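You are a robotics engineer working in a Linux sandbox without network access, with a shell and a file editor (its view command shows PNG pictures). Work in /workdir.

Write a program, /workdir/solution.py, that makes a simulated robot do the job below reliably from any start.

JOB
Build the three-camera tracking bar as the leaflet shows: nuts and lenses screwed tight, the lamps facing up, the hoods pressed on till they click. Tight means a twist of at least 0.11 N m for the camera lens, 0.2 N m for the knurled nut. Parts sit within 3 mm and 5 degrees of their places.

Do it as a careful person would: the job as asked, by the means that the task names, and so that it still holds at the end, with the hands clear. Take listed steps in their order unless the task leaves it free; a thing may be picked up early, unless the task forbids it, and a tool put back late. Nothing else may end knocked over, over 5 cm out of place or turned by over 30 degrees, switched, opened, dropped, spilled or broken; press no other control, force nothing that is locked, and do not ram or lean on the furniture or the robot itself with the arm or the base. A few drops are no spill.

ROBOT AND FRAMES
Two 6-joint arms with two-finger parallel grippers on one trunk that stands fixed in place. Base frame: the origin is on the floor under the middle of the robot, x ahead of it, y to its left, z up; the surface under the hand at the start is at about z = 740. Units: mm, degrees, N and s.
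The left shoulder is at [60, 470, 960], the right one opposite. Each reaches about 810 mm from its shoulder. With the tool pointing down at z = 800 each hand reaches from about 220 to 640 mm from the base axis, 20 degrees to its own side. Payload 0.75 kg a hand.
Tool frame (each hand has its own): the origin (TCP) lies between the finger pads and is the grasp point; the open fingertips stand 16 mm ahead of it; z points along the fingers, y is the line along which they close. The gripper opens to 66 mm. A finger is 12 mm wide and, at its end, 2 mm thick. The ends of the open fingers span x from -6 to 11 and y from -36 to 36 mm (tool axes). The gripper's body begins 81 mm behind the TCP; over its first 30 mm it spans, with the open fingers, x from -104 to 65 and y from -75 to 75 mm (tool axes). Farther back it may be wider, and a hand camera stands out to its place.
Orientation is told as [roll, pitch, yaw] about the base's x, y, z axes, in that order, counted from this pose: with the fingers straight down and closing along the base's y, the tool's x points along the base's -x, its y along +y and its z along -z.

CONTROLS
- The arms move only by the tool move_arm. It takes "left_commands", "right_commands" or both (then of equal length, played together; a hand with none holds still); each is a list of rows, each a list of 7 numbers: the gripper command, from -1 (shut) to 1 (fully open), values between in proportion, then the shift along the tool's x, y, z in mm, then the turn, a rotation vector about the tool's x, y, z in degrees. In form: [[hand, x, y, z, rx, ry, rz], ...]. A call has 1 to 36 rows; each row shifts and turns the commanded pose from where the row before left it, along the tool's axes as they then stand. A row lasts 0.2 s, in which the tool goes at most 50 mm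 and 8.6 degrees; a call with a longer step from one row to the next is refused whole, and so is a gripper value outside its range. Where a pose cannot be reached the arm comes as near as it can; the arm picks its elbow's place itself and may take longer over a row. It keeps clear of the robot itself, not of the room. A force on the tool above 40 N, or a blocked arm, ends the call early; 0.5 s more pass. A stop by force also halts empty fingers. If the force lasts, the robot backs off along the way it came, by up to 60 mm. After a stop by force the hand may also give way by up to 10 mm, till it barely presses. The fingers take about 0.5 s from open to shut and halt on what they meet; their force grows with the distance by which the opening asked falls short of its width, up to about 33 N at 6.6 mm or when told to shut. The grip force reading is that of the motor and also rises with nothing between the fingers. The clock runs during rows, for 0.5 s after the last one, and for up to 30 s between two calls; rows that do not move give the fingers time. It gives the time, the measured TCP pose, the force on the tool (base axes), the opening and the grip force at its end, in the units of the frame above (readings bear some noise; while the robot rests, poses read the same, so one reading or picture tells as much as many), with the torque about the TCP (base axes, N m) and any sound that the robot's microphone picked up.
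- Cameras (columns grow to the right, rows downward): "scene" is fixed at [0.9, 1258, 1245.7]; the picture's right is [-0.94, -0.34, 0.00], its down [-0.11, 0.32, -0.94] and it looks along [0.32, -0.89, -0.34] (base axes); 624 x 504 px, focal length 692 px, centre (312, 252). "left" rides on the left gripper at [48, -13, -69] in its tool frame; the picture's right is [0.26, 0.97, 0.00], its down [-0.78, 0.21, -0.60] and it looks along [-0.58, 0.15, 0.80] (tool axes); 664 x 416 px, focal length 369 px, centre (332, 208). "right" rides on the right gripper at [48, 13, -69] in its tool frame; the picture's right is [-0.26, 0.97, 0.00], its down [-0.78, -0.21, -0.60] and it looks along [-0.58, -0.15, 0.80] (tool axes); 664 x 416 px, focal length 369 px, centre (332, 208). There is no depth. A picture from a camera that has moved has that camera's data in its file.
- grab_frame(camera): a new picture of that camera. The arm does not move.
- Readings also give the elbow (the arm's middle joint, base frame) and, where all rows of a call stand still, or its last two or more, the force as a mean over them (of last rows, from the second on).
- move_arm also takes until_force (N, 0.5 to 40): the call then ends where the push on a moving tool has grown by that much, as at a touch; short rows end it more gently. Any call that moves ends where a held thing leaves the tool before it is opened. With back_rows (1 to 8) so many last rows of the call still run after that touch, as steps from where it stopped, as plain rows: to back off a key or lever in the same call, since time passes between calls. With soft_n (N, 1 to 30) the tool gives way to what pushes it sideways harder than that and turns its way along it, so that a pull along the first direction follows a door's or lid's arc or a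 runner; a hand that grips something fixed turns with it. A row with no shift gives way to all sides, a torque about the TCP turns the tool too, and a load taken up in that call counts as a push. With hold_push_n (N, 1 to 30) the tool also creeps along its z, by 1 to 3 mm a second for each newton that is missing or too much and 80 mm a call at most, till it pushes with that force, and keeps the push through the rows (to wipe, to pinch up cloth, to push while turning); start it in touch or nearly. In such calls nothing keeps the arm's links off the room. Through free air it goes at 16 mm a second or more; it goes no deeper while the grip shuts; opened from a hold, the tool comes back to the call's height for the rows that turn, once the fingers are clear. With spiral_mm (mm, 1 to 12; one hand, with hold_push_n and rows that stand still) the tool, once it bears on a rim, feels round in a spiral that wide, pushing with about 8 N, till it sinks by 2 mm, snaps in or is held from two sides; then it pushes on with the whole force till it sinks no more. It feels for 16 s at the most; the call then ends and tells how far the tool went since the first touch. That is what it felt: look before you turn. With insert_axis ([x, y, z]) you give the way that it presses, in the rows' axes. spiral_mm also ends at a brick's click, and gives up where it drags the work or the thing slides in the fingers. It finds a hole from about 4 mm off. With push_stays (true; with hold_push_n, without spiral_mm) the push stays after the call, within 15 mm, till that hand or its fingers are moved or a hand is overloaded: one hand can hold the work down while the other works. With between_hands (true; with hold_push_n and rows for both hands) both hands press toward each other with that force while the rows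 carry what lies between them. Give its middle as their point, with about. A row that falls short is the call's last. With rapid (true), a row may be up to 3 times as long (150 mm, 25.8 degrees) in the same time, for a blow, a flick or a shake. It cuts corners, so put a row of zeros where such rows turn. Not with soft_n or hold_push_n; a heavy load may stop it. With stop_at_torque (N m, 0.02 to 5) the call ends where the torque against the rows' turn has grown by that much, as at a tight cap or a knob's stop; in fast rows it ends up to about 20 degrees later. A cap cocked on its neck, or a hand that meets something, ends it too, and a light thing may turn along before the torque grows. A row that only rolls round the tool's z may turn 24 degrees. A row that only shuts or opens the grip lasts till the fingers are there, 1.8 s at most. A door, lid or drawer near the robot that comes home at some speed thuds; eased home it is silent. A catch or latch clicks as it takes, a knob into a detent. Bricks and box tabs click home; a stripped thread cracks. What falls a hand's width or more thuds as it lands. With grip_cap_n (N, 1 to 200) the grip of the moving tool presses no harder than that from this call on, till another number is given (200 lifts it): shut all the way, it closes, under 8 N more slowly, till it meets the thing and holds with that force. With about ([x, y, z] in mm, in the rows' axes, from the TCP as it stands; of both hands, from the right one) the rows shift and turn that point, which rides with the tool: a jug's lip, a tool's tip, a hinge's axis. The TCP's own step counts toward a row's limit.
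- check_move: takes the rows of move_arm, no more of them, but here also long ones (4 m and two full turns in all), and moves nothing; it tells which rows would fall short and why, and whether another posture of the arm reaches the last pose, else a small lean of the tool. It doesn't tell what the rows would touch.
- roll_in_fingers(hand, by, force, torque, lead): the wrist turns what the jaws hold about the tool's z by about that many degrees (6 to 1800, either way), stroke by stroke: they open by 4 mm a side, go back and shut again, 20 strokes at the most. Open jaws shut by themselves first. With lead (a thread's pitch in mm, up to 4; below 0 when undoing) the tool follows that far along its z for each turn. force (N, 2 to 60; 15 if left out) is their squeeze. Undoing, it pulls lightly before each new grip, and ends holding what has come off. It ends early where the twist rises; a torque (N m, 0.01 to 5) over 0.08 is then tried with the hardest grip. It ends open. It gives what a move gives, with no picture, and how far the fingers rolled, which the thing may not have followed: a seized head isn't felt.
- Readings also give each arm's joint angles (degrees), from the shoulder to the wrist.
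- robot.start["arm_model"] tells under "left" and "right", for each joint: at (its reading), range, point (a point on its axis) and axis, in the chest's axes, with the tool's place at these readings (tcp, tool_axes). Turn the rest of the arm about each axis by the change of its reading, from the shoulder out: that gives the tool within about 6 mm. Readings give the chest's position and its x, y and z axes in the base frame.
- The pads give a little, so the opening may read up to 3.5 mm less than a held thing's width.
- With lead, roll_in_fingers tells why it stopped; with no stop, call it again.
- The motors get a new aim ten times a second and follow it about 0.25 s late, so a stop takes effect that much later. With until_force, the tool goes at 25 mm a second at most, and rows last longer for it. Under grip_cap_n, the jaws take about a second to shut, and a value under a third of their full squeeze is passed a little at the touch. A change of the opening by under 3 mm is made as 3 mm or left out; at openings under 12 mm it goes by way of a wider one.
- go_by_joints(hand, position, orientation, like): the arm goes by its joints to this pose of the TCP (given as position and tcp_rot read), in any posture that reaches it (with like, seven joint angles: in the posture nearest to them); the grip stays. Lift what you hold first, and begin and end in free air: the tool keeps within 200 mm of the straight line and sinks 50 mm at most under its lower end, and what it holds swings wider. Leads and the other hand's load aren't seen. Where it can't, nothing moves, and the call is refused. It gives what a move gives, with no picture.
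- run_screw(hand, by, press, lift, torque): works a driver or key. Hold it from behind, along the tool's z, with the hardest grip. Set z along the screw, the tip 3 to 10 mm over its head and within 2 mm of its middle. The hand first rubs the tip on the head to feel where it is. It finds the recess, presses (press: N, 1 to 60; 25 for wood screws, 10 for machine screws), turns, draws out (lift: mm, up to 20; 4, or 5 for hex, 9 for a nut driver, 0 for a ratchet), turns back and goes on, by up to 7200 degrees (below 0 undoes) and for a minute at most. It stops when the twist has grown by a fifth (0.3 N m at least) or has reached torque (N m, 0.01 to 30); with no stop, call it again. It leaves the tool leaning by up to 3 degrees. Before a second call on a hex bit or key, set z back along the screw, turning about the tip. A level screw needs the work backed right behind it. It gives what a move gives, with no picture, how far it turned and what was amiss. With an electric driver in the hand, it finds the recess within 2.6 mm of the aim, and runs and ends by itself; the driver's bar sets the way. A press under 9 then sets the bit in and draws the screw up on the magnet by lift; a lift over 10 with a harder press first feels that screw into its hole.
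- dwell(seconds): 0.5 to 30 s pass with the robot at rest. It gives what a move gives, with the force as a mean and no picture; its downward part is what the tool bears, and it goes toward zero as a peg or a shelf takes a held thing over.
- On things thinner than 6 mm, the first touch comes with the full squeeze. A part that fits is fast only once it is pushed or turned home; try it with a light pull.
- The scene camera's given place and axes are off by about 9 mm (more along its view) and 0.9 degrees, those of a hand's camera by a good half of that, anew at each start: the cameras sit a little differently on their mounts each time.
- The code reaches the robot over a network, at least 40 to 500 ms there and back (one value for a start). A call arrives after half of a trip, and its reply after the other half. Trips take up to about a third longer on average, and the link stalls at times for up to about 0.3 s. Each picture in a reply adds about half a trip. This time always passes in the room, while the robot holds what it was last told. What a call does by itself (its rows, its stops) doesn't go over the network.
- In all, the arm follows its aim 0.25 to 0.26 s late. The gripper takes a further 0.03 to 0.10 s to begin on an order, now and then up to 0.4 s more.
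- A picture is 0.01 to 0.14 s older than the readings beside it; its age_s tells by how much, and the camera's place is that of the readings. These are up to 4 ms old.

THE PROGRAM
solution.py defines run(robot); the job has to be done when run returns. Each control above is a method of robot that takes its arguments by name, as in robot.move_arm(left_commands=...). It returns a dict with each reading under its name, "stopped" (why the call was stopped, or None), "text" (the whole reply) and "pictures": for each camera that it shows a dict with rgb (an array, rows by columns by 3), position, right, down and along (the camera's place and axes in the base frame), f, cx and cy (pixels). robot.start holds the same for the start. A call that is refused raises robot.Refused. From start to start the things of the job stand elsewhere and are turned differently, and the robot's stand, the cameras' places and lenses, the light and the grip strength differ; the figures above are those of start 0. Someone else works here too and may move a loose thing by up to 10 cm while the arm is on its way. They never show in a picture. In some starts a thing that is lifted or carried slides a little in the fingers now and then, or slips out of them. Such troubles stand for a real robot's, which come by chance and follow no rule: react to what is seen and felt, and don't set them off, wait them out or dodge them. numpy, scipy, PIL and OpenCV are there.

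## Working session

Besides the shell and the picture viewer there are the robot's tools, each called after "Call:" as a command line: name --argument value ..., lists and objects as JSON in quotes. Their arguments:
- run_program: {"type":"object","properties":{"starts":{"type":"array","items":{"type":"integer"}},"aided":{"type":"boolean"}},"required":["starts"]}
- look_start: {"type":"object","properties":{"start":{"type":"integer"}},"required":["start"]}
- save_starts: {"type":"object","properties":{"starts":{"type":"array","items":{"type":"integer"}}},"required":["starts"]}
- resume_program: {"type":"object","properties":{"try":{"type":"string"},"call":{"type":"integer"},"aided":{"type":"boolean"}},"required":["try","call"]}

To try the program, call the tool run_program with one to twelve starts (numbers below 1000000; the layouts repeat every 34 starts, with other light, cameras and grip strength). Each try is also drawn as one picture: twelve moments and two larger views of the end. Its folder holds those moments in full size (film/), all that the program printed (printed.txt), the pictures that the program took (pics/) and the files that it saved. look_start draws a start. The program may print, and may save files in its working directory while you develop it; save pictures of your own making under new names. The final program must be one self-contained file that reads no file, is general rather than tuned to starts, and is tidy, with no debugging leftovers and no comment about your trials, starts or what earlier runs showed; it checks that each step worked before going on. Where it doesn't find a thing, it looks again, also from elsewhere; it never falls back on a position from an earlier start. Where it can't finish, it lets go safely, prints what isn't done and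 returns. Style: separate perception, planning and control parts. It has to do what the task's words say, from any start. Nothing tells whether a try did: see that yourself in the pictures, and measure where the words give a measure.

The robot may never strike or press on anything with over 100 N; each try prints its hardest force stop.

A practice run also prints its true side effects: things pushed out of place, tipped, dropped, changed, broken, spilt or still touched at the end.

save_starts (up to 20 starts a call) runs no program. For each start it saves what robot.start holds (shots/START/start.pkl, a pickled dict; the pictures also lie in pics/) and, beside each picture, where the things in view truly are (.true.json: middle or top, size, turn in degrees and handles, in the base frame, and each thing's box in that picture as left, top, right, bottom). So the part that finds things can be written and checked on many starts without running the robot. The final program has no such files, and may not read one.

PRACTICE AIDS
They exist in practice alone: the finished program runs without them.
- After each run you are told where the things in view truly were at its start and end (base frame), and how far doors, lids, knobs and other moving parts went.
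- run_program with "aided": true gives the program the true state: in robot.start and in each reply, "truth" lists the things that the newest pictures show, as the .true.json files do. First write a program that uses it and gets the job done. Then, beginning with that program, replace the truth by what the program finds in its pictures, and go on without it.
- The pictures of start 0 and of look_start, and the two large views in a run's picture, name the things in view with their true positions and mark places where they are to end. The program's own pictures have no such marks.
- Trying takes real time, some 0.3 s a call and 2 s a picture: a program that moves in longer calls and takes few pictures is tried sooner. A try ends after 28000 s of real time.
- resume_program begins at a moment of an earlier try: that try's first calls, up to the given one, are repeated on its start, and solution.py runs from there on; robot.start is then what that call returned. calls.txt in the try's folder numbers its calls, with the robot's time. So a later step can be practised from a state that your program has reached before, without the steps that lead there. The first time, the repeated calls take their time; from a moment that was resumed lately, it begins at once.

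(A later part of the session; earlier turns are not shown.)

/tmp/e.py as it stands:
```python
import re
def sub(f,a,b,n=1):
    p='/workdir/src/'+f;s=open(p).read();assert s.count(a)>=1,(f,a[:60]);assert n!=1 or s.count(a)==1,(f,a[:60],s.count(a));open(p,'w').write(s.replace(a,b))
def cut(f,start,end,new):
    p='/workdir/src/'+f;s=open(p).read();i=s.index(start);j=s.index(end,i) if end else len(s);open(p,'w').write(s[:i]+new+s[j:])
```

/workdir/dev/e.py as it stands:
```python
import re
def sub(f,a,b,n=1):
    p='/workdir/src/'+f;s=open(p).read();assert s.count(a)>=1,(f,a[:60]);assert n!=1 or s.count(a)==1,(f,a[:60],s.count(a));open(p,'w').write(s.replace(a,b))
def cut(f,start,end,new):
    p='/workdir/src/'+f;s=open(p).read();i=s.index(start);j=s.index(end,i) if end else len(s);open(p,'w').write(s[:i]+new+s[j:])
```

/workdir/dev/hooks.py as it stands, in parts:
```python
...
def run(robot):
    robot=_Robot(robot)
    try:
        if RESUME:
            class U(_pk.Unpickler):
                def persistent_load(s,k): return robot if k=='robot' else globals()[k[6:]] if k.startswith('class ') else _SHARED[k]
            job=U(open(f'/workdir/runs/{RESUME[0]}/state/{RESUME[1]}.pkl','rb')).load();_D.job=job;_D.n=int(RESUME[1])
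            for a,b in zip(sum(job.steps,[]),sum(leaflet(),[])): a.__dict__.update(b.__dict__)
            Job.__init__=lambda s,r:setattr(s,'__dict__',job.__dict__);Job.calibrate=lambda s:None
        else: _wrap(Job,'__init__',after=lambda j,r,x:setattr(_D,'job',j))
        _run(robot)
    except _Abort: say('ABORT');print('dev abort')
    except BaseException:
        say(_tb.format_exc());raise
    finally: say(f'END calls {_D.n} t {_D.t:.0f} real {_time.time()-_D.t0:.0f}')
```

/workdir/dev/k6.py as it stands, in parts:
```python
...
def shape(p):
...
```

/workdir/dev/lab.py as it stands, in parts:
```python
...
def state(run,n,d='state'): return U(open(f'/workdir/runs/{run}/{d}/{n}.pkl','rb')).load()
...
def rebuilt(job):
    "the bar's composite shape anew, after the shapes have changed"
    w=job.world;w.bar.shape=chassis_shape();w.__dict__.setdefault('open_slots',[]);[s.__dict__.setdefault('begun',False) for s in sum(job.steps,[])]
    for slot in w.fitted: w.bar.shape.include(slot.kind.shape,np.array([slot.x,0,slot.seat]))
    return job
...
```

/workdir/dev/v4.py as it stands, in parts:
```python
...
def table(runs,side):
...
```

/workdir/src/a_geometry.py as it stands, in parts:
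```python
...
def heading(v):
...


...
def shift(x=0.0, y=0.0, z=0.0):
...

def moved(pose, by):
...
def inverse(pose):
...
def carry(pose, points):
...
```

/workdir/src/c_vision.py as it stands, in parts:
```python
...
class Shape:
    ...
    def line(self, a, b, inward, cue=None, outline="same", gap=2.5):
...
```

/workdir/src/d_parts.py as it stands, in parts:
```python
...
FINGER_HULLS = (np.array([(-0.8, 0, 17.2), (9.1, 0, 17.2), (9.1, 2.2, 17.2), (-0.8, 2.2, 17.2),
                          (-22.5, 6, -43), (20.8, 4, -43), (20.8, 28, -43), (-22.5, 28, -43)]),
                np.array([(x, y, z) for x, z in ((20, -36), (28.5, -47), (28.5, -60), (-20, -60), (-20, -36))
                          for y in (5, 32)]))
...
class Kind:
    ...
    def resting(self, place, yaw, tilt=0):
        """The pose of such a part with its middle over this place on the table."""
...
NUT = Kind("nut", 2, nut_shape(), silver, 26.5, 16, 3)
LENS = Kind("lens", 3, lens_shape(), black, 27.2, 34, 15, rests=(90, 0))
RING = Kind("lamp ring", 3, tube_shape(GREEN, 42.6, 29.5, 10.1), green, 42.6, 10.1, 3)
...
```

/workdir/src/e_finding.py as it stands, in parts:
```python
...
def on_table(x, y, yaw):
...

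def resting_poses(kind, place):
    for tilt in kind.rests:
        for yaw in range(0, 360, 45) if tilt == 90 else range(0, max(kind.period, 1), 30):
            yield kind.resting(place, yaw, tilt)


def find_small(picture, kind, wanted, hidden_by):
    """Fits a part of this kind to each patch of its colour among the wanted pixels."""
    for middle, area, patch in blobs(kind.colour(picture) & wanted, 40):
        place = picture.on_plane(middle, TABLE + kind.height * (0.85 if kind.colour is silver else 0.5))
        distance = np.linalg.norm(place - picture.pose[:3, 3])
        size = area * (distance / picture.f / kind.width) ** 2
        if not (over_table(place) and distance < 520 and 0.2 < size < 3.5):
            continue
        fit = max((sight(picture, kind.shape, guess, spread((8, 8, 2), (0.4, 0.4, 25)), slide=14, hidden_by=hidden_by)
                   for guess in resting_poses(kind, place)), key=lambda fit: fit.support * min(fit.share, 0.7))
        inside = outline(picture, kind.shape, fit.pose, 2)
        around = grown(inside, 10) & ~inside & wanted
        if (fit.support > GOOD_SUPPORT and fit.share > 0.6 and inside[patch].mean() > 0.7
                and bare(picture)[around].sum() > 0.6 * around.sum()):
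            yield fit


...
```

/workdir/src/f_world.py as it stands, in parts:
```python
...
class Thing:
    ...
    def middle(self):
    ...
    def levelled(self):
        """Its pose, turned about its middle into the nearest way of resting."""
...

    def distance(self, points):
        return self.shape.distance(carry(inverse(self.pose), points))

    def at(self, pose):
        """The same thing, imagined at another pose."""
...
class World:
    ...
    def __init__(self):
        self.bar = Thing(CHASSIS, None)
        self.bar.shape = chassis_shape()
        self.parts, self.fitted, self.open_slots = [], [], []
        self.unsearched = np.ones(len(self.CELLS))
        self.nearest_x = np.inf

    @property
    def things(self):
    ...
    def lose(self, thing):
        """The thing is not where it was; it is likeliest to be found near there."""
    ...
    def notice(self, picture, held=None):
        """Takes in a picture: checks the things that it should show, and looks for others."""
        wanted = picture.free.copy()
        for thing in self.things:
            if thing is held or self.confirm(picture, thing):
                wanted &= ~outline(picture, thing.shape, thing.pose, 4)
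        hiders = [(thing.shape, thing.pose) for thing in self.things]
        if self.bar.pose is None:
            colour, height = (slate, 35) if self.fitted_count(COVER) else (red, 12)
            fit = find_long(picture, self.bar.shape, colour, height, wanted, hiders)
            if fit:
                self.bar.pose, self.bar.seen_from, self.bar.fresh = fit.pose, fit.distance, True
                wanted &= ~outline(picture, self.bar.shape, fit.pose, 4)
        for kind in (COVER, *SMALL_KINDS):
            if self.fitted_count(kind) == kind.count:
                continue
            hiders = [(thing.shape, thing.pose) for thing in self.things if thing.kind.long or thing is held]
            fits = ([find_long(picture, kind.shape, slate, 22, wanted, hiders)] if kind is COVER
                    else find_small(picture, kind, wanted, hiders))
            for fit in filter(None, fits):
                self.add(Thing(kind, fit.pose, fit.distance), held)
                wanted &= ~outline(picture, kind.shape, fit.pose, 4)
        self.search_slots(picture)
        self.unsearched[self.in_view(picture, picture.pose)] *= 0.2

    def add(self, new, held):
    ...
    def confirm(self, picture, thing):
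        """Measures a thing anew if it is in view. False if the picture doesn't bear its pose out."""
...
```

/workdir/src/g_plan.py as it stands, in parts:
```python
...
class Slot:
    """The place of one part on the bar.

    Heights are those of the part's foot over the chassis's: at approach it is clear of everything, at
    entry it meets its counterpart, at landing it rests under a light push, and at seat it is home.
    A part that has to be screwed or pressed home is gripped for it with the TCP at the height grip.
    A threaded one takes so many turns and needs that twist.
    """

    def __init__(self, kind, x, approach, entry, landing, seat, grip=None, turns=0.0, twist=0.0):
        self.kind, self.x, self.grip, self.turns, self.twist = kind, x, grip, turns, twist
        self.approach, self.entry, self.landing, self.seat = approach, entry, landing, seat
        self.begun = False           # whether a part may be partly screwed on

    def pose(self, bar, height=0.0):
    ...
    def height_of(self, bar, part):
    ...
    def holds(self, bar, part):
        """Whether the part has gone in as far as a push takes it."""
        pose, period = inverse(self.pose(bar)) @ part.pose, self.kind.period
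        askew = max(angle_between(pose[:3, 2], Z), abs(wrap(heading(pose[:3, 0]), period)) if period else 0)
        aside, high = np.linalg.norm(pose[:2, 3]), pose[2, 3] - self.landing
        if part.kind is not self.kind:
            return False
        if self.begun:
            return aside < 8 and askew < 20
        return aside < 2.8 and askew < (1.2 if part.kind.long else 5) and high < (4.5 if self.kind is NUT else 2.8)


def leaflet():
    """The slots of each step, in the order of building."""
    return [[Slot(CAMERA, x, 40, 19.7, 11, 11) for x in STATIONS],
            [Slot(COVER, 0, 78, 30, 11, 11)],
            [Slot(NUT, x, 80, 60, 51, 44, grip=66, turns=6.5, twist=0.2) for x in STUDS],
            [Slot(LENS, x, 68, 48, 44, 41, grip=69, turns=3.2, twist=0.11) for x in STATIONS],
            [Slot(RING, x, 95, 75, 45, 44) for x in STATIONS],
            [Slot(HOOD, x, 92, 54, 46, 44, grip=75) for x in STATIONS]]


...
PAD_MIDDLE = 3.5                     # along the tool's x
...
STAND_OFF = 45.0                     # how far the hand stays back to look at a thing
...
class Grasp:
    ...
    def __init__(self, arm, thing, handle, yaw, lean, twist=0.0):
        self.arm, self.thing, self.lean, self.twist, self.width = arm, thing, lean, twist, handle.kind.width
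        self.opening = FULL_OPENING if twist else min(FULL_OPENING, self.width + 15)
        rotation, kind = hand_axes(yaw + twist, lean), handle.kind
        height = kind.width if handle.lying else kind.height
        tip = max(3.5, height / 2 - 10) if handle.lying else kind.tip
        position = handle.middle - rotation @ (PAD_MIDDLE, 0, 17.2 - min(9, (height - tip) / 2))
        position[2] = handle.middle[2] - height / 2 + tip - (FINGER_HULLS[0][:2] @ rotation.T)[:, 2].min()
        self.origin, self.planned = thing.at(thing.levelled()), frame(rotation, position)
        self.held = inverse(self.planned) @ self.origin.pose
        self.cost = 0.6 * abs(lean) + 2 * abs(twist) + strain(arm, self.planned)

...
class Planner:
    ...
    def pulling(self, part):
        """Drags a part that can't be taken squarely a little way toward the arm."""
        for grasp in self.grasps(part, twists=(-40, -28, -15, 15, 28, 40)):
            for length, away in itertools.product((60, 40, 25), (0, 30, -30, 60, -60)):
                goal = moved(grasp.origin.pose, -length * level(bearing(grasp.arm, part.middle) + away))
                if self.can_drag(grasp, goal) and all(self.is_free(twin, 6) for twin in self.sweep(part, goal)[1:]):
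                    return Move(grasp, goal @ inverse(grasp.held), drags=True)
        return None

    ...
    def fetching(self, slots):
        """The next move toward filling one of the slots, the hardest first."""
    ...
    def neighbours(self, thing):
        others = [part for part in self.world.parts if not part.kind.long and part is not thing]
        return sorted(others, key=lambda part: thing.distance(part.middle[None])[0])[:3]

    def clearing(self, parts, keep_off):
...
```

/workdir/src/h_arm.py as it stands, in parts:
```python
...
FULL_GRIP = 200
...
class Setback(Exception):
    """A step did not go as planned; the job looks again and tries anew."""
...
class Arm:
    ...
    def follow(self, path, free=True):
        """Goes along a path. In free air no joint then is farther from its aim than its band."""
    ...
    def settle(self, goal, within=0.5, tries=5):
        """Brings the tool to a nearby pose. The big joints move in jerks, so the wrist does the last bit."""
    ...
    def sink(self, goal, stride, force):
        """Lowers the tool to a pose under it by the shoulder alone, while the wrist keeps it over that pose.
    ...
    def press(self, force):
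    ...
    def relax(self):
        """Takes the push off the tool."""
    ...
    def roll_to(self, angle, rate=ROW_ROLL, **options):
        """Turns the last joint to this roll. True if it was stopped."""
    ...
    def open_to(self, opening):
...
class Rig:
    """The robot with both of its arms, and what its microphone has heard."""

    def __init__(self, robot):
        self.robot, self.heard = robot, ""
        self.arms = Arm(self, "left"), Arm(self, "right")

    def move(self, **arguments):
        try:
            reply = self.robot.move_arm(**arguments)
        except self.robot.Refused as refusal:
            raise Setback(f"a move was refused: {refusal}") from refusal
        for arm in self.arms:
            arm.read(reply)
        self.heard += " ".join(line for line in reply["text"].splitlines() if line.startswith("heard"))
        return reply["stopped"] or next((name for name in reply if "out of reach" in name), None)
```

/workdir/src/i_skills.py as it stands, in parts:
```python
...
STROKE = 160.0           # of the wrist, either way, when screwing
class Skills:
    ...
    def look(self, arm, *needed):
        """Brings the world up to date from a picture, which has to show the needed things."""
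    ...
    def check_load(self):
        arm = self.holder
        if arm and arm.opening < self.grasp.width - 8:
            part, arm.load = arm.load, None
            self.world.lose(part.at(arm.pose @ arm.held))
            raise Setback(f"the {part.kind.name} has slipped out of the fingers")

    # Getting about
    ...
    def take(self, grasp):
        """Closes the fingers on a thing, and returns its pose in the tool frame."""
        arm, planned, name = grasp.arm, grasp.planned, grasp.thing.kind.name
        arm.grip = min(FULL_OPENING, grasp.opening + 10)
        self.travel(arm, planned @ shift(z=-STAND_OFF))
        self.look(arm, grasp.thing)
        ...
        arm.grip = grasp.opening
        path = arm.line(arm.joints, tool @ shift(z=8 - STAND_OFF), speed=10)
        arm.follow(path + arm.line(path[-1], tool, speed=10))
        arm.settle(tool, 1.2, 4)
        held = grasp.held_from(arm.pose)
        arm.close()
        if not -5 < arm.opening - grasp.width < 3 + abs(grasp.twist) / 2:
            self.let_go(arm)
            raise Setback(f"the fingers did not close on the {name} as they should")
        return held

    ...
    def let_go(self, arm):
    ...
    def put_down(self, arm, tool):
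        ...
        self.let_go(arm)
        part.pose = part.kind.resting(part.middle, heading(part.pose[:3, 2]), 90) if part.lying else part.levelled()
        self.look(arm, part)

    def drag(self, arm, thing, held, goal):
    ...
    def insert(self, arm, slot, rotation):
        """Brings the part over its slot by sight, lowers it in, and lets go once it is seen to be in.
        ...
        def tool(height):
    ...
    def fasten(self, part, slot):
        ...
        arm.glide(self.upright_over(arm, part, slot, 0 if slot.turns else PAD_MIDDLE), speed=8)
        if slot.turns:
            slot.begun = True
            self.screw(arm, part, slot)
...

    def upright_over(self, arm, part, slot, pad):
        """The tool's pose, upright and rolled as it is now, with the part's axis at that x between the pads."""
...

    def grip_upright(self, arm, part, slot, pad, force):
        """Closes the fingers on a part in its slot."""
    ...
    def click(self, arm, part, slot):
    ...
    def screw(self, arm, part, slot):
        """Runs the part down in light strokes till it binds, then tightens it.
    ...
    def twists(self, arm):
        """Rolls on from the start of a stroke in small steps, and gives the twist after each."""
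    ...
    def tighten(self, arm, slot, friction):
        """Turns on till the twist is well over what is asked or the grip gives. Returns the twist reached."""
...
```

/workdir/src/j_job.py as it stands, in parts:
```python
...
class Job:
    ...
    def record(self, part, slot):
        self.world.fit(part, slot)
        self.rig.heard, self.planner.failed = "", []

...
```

```bash
cd /workdir/dev; python - <<'E'
from e import *
# low grasps
sub('i_skills.py','''        path = arm.line(arm.joints, tool @ shift(z=8 - STAND_OFF), speed=10)
        arm.follow(path + arm.line(path[-1], tool, speed=10))
        arm.settle(tool, 1.2, 4)
''','''        over = moved(tool, max(0.0, 6.5 - grasp.tip) * Z)
        path = arm.line(arm.joints, tool @ shift(z=8 - STAND_OFF), speed=10)
        arm.follow(path + arm.line(path[-1], over, speed=10))
        arm.settle(over, 1.2, 4)
        arm.sink(tool, 3, 2)
''')
sub('g_plan.py','''        tip = max(3.5, height / 2 - 10) if handle.lying else kind.tip
        position = handle.middle - rotation @ (PAD_MIDDLE, 0, 17.2 - min(9, (height - tip) / 2))
        position[2] = handle.middle[2] - height / 2 + tip - (FINGER_HULLS[0][:2] @ rotation.T)[:, 2].min()
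''','''        self.tip = max(3.5, height / 2 - 10) if handle.lying else kind.tip
        position = handle.middle - rotation @ (PAD_MIDDLE, 0, 17.2 - min(9, (height - self.tip) / 2))
        position[2] = handle.middle[2] - height / 2 + self.tip - (FINGER_HULLS[0][:2] @ rotation.T)[:, 2].min()
''')
# slack
sub('g_plan.py','''    entry it meets its counterpart, at landing it rests under a light push, and at seat it is home.
''','''    entry it meets its counterpart, at landing (or up to slack higher) it rests under a light push, and
    at seat it is home.
''')
sub('g_plan.py','''landing, seat, grip=None, turns=0.0, twist=0.0):''','''landing, seat, slack=2.8, grip=None, turns=0.0, twist=0.0):''')
sub('g_plan.py','''self.landing, self.seat = approach, entry, landing, seat
        self.begun = False           # whether a part may be partly screwed on
''','''self.landing, self.seat, self.slack = approach, entry, landing, seat, slack
        self.turned = 0.0            # how many turns a part has been screwed on
''')
sub('g_plan.py','if self.begun:','if self.turned:')
sub('g_plan.py','high < (4.5 if self.kind is NUT else 2.8)','high < self.slack')
sub('g_plan.py','Slot(NUT, x, 80, 60, 51, 44, grip=66, turns=6.5, twist=0.2)','Slot(NUT, x, 80, 60, 51, 44, slack=4.5, grip=66, turns=6.3, twist=0.2)')
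sub('g_plan.py','turns=3.2','turns=3.1')
sub('g_plan.py','Slot(RING, x, 95, 75, 45, 44)','Slot(RING, x, 95, 75, 45.5, 44, slack=3.5)')
# set down
sub('i_skills.py','''        part.pose = part.kind.resting(part.middle, heading(part.pose[:3, 2]), 90) if part.lying else part.levelled()
        self.look(arm, part)
''','''        part.pose = part.settled()
        self.look(arm)
''')
sub('f_world.py','''    def distance(self, points):
        return self.shape.distance(carry(inverse(self.pose), points))
''','''    def settled(self):
        """The pose that it falls into when it is let go on the table."""
        if self.lying:
            return self.kind.resting(self.middle, heading(self.pose[:3, 2]), 90)
        return on_table(*self.pose[:2, 3], heading(self.levelled()[:3, 0]))

    def distance(self, points):
        return self.shape.distance(carry(inverse(self.pose), points))
''')
sub('i_skills.py','''        self.let_go(arm)
        self.look(arm, thing)
''','''        self.let_go(arm)
        self.look(arm)
''')
# far parts
sub('g_plan.py','twists=(-40, -28, -15, 15, 28, 40))','twists=(-40, -28, -15, 15, 28, 40, 90))')
sub('g_plan.py','''        others = [part for part in self.world.parts if not part.kind.long and part is not thing]
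        return sorted(others, key=lambda part: thing.distance(part.middle[None])[0])[:3]
''','''        gaps = {part: thing.distance(part.middle[None])[0] for part in self.world.parts
                if not part.kind.long and part is not thing}
        return [part for part in sorted(gaps, key=gaps.get) if gaps[part] < 120]
''')
# screwing
cut('i_skills.py','''        if slot.turns:
            slot.begun = True''','    def upright_over','''        done = self.screw(arm, part, slot) if slot.turns else self.click(arm, part)
        self.let_go(arm)
        part.pose = moved(part.pose, (slot.seat - slot.height_of(bar, part)) * Z)
        self.look(arm, bar, part)
        if slot.height_of(bar, part) > slot.seat + 3:
            raise Setback(f"the {part.kind.name} is not home")

''')
E
grep -n "def fasten" -A100 ../src/i_skills.py
```

```text
204:    def fasten(self, part, slot):
205-        """Screws or presses home a part that rests in its slot, with the hand upright over it."""
206-        arm, bar = self.planner.server(slot), self.world.bar
207-        over = slot.pose(bar, slot.grip + 35)[:3, 3]
208-        arm.grip = min(FULL_OPENING, part.kind.width + 20)
209-        self.travel(arm, frame(hand_axes(bearing(arm, over)), over))
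210-        self.look(arm, bar, part)
211-        if not slot.holds(bar, part):
212-            raise Setback(f"the {part.kind.name} does not rest in its place")
213-        arm.glide(self.upright_over(arm, part, slot, 0 if slot.turns else PAD_MIDDLE), speed=8)
214-        done = self.screw(arm, part, slot) if slot.turns else self.click(arm, part)
215-        self.let_go(arm)
216-        part.pose = moved(part.pose, (slot.seat - slot.height_of(bar, part)) * Z)
217-        self.look(arm, bar, part)
218-        if slot.height_of(bar, part) > slot.seat + 3:
219-            raise Setback(f"the {part.kind.name} is not home")
220-
221-    def upright_over(self, arm, part, slot, pad):
222-        """The tool's pose, upright and rolled as it is now, with the part's axis at that x between the pads."""
223-        rotation = turn_between(arm.pose[:3, 2], -Z) @ arm.pose[:3, :3]
224-        return frame(rotation, (*part.middle[:2], TABLE + slot.grip)) @ shift(x=-pad)
225-
226-    def grip_upright(self, arm, part, slot, pad, force):
227-        """Closes the fingers on a part in its slot."""
228-        arm.settle(self.upright_over(arm, part, slot, pad), 0.8, 3)
229-        arm.close(force)
230-        if abs(arm.opening - part.kind.width + 1) > 3:
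231-            raise Setback(f"the fingers did not close on the {part.kind.name} as they should")
232-
233-    def click(self, arm, part, slot):
234-        self.grip_upright(arm, part, slot, PAD_MIDDLE, FULL_GRIP)
235-        for force in (8, 15, 21, 27, 32):
236-            if "snap" in self.rig.heard or "click" in self.rig.heard:
237-                return
238-            arm.press(force)
239-        if "snap" not in self.rig.heard:
240-            raise Setback(f"the {part.kind.name} did not click")
241-
242-    def screw(self, arm, part, slot):
243-        """Runs the part down in light strokes till it binds, then tightens it.
244-
245-        The wrist's own friction changes with its angle, so the tightening is first gone through with the hand open.
246-        """
247-        opening, strokes, friction, bound = arm.grip, int(slot.turns * 180 / STROKE) + 1, None, False
248-        for stroke in range(2 * strokes + 5):
249-            arm.roll_to(-STROKE)
250-            if bound and friction is None:
251-                friction = np.array(list(self.twists(arm)))
252-                arm.roll_to(-STROKE)
253-            if bound or stroke % 3 == 0:
254-                if not (self.world.confirm(arm.look(), part) and part.fresh):
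255-                    raise Setback(f"the {part.kind.name} is not seen on the bar")
256-            self.grip_upright(arm, part, slot, *((PAD_MIDDLE, FULL_GRIP) if bound else (1.5, 20)))
257-            arm.press(3)
258-            if bound:
259-                twist = self.tighten(arm, slot, friction)
260-                if twist > 1.2 * slot.twist:
261-                    return
262-                bound = twist > 0.5 * slot.twist + 0.03
263-            else:
264-                bound = arm.roll_to(STROKE, 16, stop_at_torque=0.12) or stroke >= strokes
265-            arm.relax()
266-            arm.open_to(opening)
267-        raise Setback(f"the {part.kind.name} does not get tight")
268-
269-    def twists(self, arm):
270-        """Rolls on from the start of a stroke in small steps, and gives the twist after each."""
271-        for angle in range(4, 37, 4):
272-            if arm.roll_to(angle - STROKE):
273-                return
274-            yield arm.twist
275-
276-    def tighten(self, arm, slot, friction):
277-        """Turns on till the twist is well over what is asked or the grip gives. Returns the twist reached."""
278-        width, twists = arm.opening, [0.0, 0.0, 0.0]
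279-        for twist, idle in zip(self.twists(arm), friction):
280-            twists.append(twist - idle)
281-            if np.mean(twists[-3:]) > 1.4 * slot.twist + 0.04 or arm.opening < width - 2:
282-                break
283-        return np.convolve(twists, np.ones(3) / 3, "valid").max()
284-
285-    def recover(self, arm):
286-        """Gets a hand clear after a setback. A part that it carries stays in it."""
287-        if arm.load:
288-            self.check_load()
289-            arm.relax()
290-        elif arm.grip == 0:
291-            self.let_go(arm)
```

```bash
cd /workdir/dev; python - <<'E'
from e import *
sub('i_skills.py','''        done = self.screw(arm, part, slot) if slot.turns else self.click(arm, part)
''','''        if slot.turns:
            self.screw(arm, part, slot)
        else:
            self.click(arm, part, slot)
''')
cut('i_skills.py','    def click(','    def twists','''    def click(self, arm, part, slot):
        self.grip_upright(arm, part, slot, PAD_MIDDLE, FULL_GRIP)
        for force in (8, 15, 21, 27, 32):
            if not self.rig.clicked:
                arm.press(force)
        if not self.rig.clicked:
            raise Setback(f"the {part.kind.name} did not click")

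    def screw(self, arm, part, slot):
        """Runs the part down in light strokes till it binds, then tightens it.

        The wrist's own friction changes with its angle, so the tightening is first gone through with the hand open.
        """
        opening, friction, bound = arm.grip, None, False
        for stroke in range(int(2 * slot.turns) + 8):
            arm.roll_to(-STROKE)
            if bound and friction is None:
                friction = np.array(list(self.twists(arm)))
                arm.roll_to(-STROKE)
            if (bound or stroke % 3 == 0) and not (self.world.confirm(arm.look(), part) and part.fresh):
                raise Setback(f"the {part.kind.name} is not seen on the bar")
            self.grip_upright(arm, part, slot, *((PAD_MIDDLE, FULL_GRIP) if bound else (1.5, 20)))
            arm.press(3)
            if bound:
                twist = self.tighten(arm, slot, friction)
                bound = twist > 0.5 * slot.twist + 0.03
            else:
                twist = 0.0
                bound = arm.roll_to(STROKE, 16, stop_at_torque=0.12) or slot.turned > slot.turns
            slot.turned += (arm.roll + STROKE) / 360
            if twist > 1.2 * slot.twist:
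                if slot.turned > 0.75 * slot.turns:
                    return
                self.undo(arm, part, slot, opening)
                raise Setback(f"the {part.kind.name} got tight too soon")
            arm.relax()
            arm.open_to(opening)
        raise Setback(f"the {part.kind.name} does not get tight")

    def undo(self, arm, part, slot, opening):
        """Backs a part off its thread again."""
        for _ in range(int(slot.turned * 180 / STROKE + 1.2)):
            arm.relax()
            arm.open_to(opening)
            arm.roll_to(STROKE)
            self.grip_upright(arm, part, slot, PAD_MIDDLE, FULL_GRIP)
            arm.roll_to(-STROKE, 16)
        slot.turned = 0.0

''')
sub('h_arm.py','''    """The robot with both of its arms, and what its microphone has heard."""''','''    """The robot with both of its arms, and whether its microphone has heard a part click home."""''')
sub('h_arm.py','self.robot, self.heard = robot, ""','self.robot, self.clicked = robot, False')
sub('h_arm.py','''        self.heard += " ".join(line for line in reply["text"].splitlines() if line.startswith("heard"))
''','''        self.clicked |= any(line.startswith("heard") and ("snap" in line or "click" in line)
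                            for line in reply["text"].splitlines())
''')
sub('j_job.py','self.rig.heard, self.planner.failed = "", []','self.rig.clicked, self.planner.failed = False, []')
# tumbled parts
sub('e_finding.py','''def resting_poses(kind, place):
    for tilt in kind.rests:''','''def resting_poses(kind, place, tumbled):
    for tilt in (0, 90) if kind is LENS or tumbled and kind.height > kind.width * 0.6 else (0,):''')
E
grep -n "heard" ../runs/03*/out.txt | sed 's/.*\[\(.*\)\].*/\1/' | sort | uniq -c; grep -n "rests" ../src/*.py
```

```text
      6 'heard: snap'
      1 'heard: thud'
      1 'heard: thud, thud, thud'
../src/d_parts.py:144:    same after a turn by period (0: it is round), and can rest on the table at the tilts in rests.
../src/d_parts.py:147:    def __init__(self, name, count, shape, colour, width, height, tip, period=0, rests=(0,)):
../src/d_parts.py:149:        self.width, self.height, self.tip, self.period, self.rests = width, height, tip, period, rests
../src/d_parts.py:162:LENS = Kind("lens", 3, lens_shape(), black, 27.2, 34, 15, rests=(90, 0))
../src/g_plan.py:11:    entry it meets its counterpart, at landing (or up to slack higher) it rests under a light push, and
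../src/i_skills.py:205:        """Screws or presses home a part that rests in its slot, with the hand upright over it."""
```

```bash
cd /workdir; grep -n -B12 -A6 "thud" runs/03*/out.txt | cut -c1-220
```

```text
runs/031_start0/out.txt-274-      settle 3 calls [ 1.2 -2.1  1.9]
runs/031_start0/out.txt-275-      press 4 [76.4 -1.4 69.8] -> [76.5 -1.5 69.8] F [-2.6  2.3  8.2]
runs/031_start0/out.txt-276-      tighten True [0.11, 0.05, 0.07, 0.15, 0.03, 0.14, 0.07, 0.1] net [0.19, 0.24, 0.19, 0.14, 0.31, 0.29, 0.42, 0.0]
runs/031_start0/out.txt-277-    look 488 l chassis s0.89 [400.4 125.  748.4] y83.1 t0.3 |T [399.0, 127.0, 770.0] y-97.0 t0 ; nut s0.81 [410.7 204.8 791.1] y78.5 t0.1 |T [409.0, 206.0, 792.0] y80.0 t0
runs/031_start0/out.txt-278-         rel [80.4 -0.7 42.5] tilt 0.2 yaw 0.00 T [79.6 -0.5] 44.0
runs/031_start0/out.txt-279-== call 488 t 945 real 1402 step lens x3 missing []
runs/031_start0/out.txt-280-  MOVE left lens [325.3 154.6 754.8] lean -30 twist 0 yaw -124 -> down [281.4  40.  759.5] yaw -20
runs/031_start0/out.txt-281-    look 490 l lens s0.78 [325.5 158.2 755.9] y-124.0 t90.0 |T [324.0, 156.0, 754.0] y-124.0 t90
runs/031_start0/out.txt-282-      settle 4 calls [ 0.5 -0.6  1.6]
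runs/031_start0/out.txt-283-    taken open 27.0 off [ 0.6  0.9 -1.9] F [ 1.5 -1.5  0.4]
runs/031_start0/out.txt-284-    look 499 l lens s0.91 [285.3  39.5 803.8] y-20.1 t12.4 |T [284.0, 39.0, 804.0] y160.0 t14
runs/031_start0/out.txt-285-      press 3 [-102.5  105.2   48.8] -> [-97.7 106.1  78.1] F [ 0.7 -8.2 -5.5]
runs/031_start0/out.txt:286:      !! 503 ['heard: thud, thud, thud'] 
runs/031_start0/out.txt-287-    - gone lens(stale) s0.91 [283.9  47.7 869.8] y-19.9 t0.0 |T [75.0, 151.0, 60.0] y-100.0 t90
runs/031_start0/out.txt-288-    look 505 l lens(stale) s0.91 [283.9  47.7 869.8] y-19.9 t0.0 |T [75.0, 151.0, 60.0] y-100.0 t90
runs/031_start0/out.txt-289-  SETBACK <run_path>.Setback: the lens is not seen where it should be
runs/031_start0/out.txt-290-== call 505 t 984 real 1454 step lens x3 missing ['lens']
runs/031_start0/out.txt-291-    - gone ring(stale) s0.00 [ 281.4 -211.2  744.8] y-0.6 t0.0 |T [282.0, -210.0, 745.0] y139.0 t0
runs/031_start0/out.txt-292-    - gone ring(stale) s0.00 [ 421.3 -178.9  744.8] y2.4 t0.0 |T [421.0, -179.0, 745.0] y-154.0 t0
--
runs/031_start0/out.txt-353-    look 575 l 
runs/031_start0/out.txt-354-== call 575 t 1153 real 1682 step lens x3 missing ['lens']
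runs/031_start0/out.txt-355-    look 578 r 
runs/031_start0/out.txt-356-== call 578 t 1160 real 1692 step lens x3 missing ['lens']
runs/031_start0/out.txt-357-    look 580 r 
runs/031_start0/out.txt-358-== call 580 t 1164 real 1698 step lens x3 missing ['lens']
runs/031_start0/out.txt-359-  MOVE left lens [511.1 398.7 754.4] lean -30 twist 0 yaw -13 -> down [280.9  40.  759.5] yaw -20
runs/031_start0/out.txt-360-    look 583 l lens s0.91 [515.2 408.5 757.2] y-10.4 t89.8 |T [515.0, 410.0, 754.0] y-10.0 t90
runs/031_start0/out.txt-361-      settle 2 calls [-0.4 -0.9 -0.5]
runs/031_start0/out.txt-362-    taken open 27.0 off [ 0.5 -0.9  0.4] F [ 5.7 -0.8 -0.9]
runs/031_start0/out.txt-363-    look 590 l lens s0.99 [282.5  41.4 813.1] y-20.2 t12.9 |T [280.0, 41.0, 814.0] y158.0 t15
runs/031_start0/out.txt-364-      press 3 [-100.5  110.4   58.3] -> [-89.3 112.6  91.3] F [ 2.  -3.7 -5.3]
runs/031_start0/out.txt:365:      !! 594 ['heard: thud'] 
runs/031_start0/out.txt-366-    - gone lens(stale) s0.99 [280.6  57.9 887.4] y-19.9 t0.0 |T [317.0, -15.0, 754.0] y105.0 t90
runs/031_start0/out.txt-367-    look 596 l lens(stale) s0.99 [280.6  57.9 887.4] y-19.9 t0.0 |T [317.0, -15.0, 754.0] y105.0 t90
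runs/031_start0/out.txt-368-  SETBACK <run_path>.Setback: the lens is not seen where it should be
runs/031_start0/out.txt-369-== call 596 t 1201 real 1758 step lens x3 missing ['lens']
runs/031_start0/out.txt-370-  MOVE left lens [325.5 533.2 752.9] lean 45 twist 0 yaw -1 -> down [280.9  40.  759.5] yaw -120
runs/031_start0/out.txt-371-    look 598 l lens s0.78 [331.  536.8 754.7] y178.4 t90.1 |T [327.0, 534.0, 754.0] y178.0 t90
```

```bash
cd /workdir/dev; python - <<'E'
from e import *
cut('e_finding.py','def resting_poses','    """Fits a part of this kind','''def resting_poses(kind, place, may_lie):
    return ([kind.resting(place, yaw) for yaw in range(0, max(kind.period, 1), 30)]
            + [kind.resting(place, yaw, 90) for yaw in range(0, 360, 45) if may_lie])


def find_small(picture, kind, wanted, hidden_by, may_lie):
''')
sub('e_finding.py','for guess in resting_poses(kind, place))','for guess in resting_poses(kind, place, may_lie))')
sub('f_world.py','else find_small(picture, kind, wanted, hiders))','else find_small(picture, kind, wanted, hiders, kind in self.may_lie))')
sub('f_world.py','''        self.nearest_x = np.inf
''','''        self.nearest_x = np.inf
        self.may_lie = {LENS}        # the kinds of which a part may lie on its side
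''')
sub('d_parts.py','''same after a turn by period (0: it is round), and can rest on the table at the tilts in rests.''','''same after a turn by period (0: it is round).''')
sub('d_parts.py','tip, period=0, rests=(0,)):','tip, period=0):')
sub('d_parts.py','self.period, self.rests = width, height, tip, period, rests','self.period = width, height, tip, period')
sub('d_parts.py','34, 15, rests=(90, 0))','34, 15)')
sub('i_skills.py','''            self.world.lose(part.at(arm.pose @ arm.held))
''','''            self.world.lose(part.at(arm.pose @ arm.held))
            self.world.may_lie.add(part.kind)
''')
sub('../dev/lab.py',"[s.__dict__.setdefault('begun',False) for s in sum(job.steps,[])]","w.__dict__.setdefault('may_lie',{LENS});[(s.__dict__.setdefault('turned',0),s.__dict__.setdefault('slack',3)) for s in sum(job.steps,[])]\n    for p in w.parts: p.shape=p.kind.shape")
sub('../dev/hooks.py',"a.__dict__.update(b.__dict__)","a.__dict__.update({**b.__dict__,'turned':a.turned})")
E
(python simplan.py 0 1 2 3 4 5 6 7 8 9 10 12 13 14 15 16 > /tmp/a & python simplan.py 17 18 19 20 21 22 23 24 25 26 27 28 29 30 31 32 > /tmp/b; wait); cat /tmp/a /tmp/b | cut -c1-200; python - <<'E'
import sys;sys.path.insert(0,'/workdir/dev')
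from lab import *
job=rebuilt(state('033_start17',661));m=job.planner.fetching(job.world.open_slots);print(m.grasp.lean,m.grasp.twist,m.drags,m.tool[:3,3])
E
```

```text
0 ok 25 3s [] IISIIIISRISRIRISISISIISII
1 ok 22 3s [] SIISIDIIIRIRIRIIIISIII
2 ok 25 4s [] DSIISIDIISIRIRIRISIIISIII
3 ok 23 4s [] RDIIIDIISISRIIRIIIISIII
4 ok 22 3s [] SDIIIIIIRIRIRISIIISIII
5 ok 28 4s [] SSDIIIDIIISRIRIDDSRISIIISIII
6 ok 25 3s [] DSIIIDIIIRISRIRISIIISISII
7 ok 22 3s [] DSIIIDIIIRIRIRIIIISIII
8 ok 23 3s [] DIIIDIISISRIRIRISIIIIII
9 ok 22 3s [] SDISIIDIIIRIRIRIIIIIII
10 ok 24 4s [] DIIIDISIISRIRIRISIIISIII
12 ok 23 3s [] SIIIDIIIRIRISRISIIISIII
13 ok 22 3s [] DSIIIDIIIRIRIRISIIIIII
14 ok 27 5s [] SSSRSSDIIIDIIIRIIRISIIISIII
15 ok 25 4s [] DSIISIDIIISRIRIRISIIISIII
16 ok 25 5s [] SIIISDIIISRIRIRISIISISIII
17 ok 23 3s [] DIIIIIIRIRIDSRISIIISIII
18 ok 28 4s [] SDSIIIDIIIRISRIDDSRISIIISIII
19 ok 27 6s [] SSRSSDSIIIDIIIRIIRIIIISIISI
20 ok 23 3s [] DIIIDIIISRISRIRISIIIIII
21 ok 23 3s [] SSDIIIDIIIRIRIRIIIISIII
22 ok 21 2s [] IIIDIIIRIRIRISIIISIII
23 ok 28 5s [] SSDSIIIDISIIRIRISRISIIISIISI
24 ok 27 5s [] SSRDIIIDIIIISRIRISISIISISII
25 ok 22 4s [] RDIIIDIIIRIISRISIIIIII
26 ok 27 3s [] SRDSIISIDIIIRIISRISIIISIISI
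27 ok 25 4s [] SSDIIIDIIIRIRISRISIIISIII
28 ok 23 4s [] SDIIIDIIIRIRIRISIIISIII
29 ok 23 3s [] IISIDIIIRISRIRISIIIIISI
30 ok 25 4s [] DSIIIDIIIRISRISRISIIIIISI
31 ok 27 3s [] SSDSIISIDIIIRIRISRISIIISIII
32 ok 23 3s [] DSIIIDIIIRIRIRIIIISIISI
40 90 True [624.8 243.8 763.3]
```

```bash
cd /workdir; rm -f STOP; G="(16,6,2600,9000,'')" python tools/build.py dev; mkdir -p backup/c9a; cp src/*.py src/head.txt backup/c9a/
```

```text
2404 lines
```

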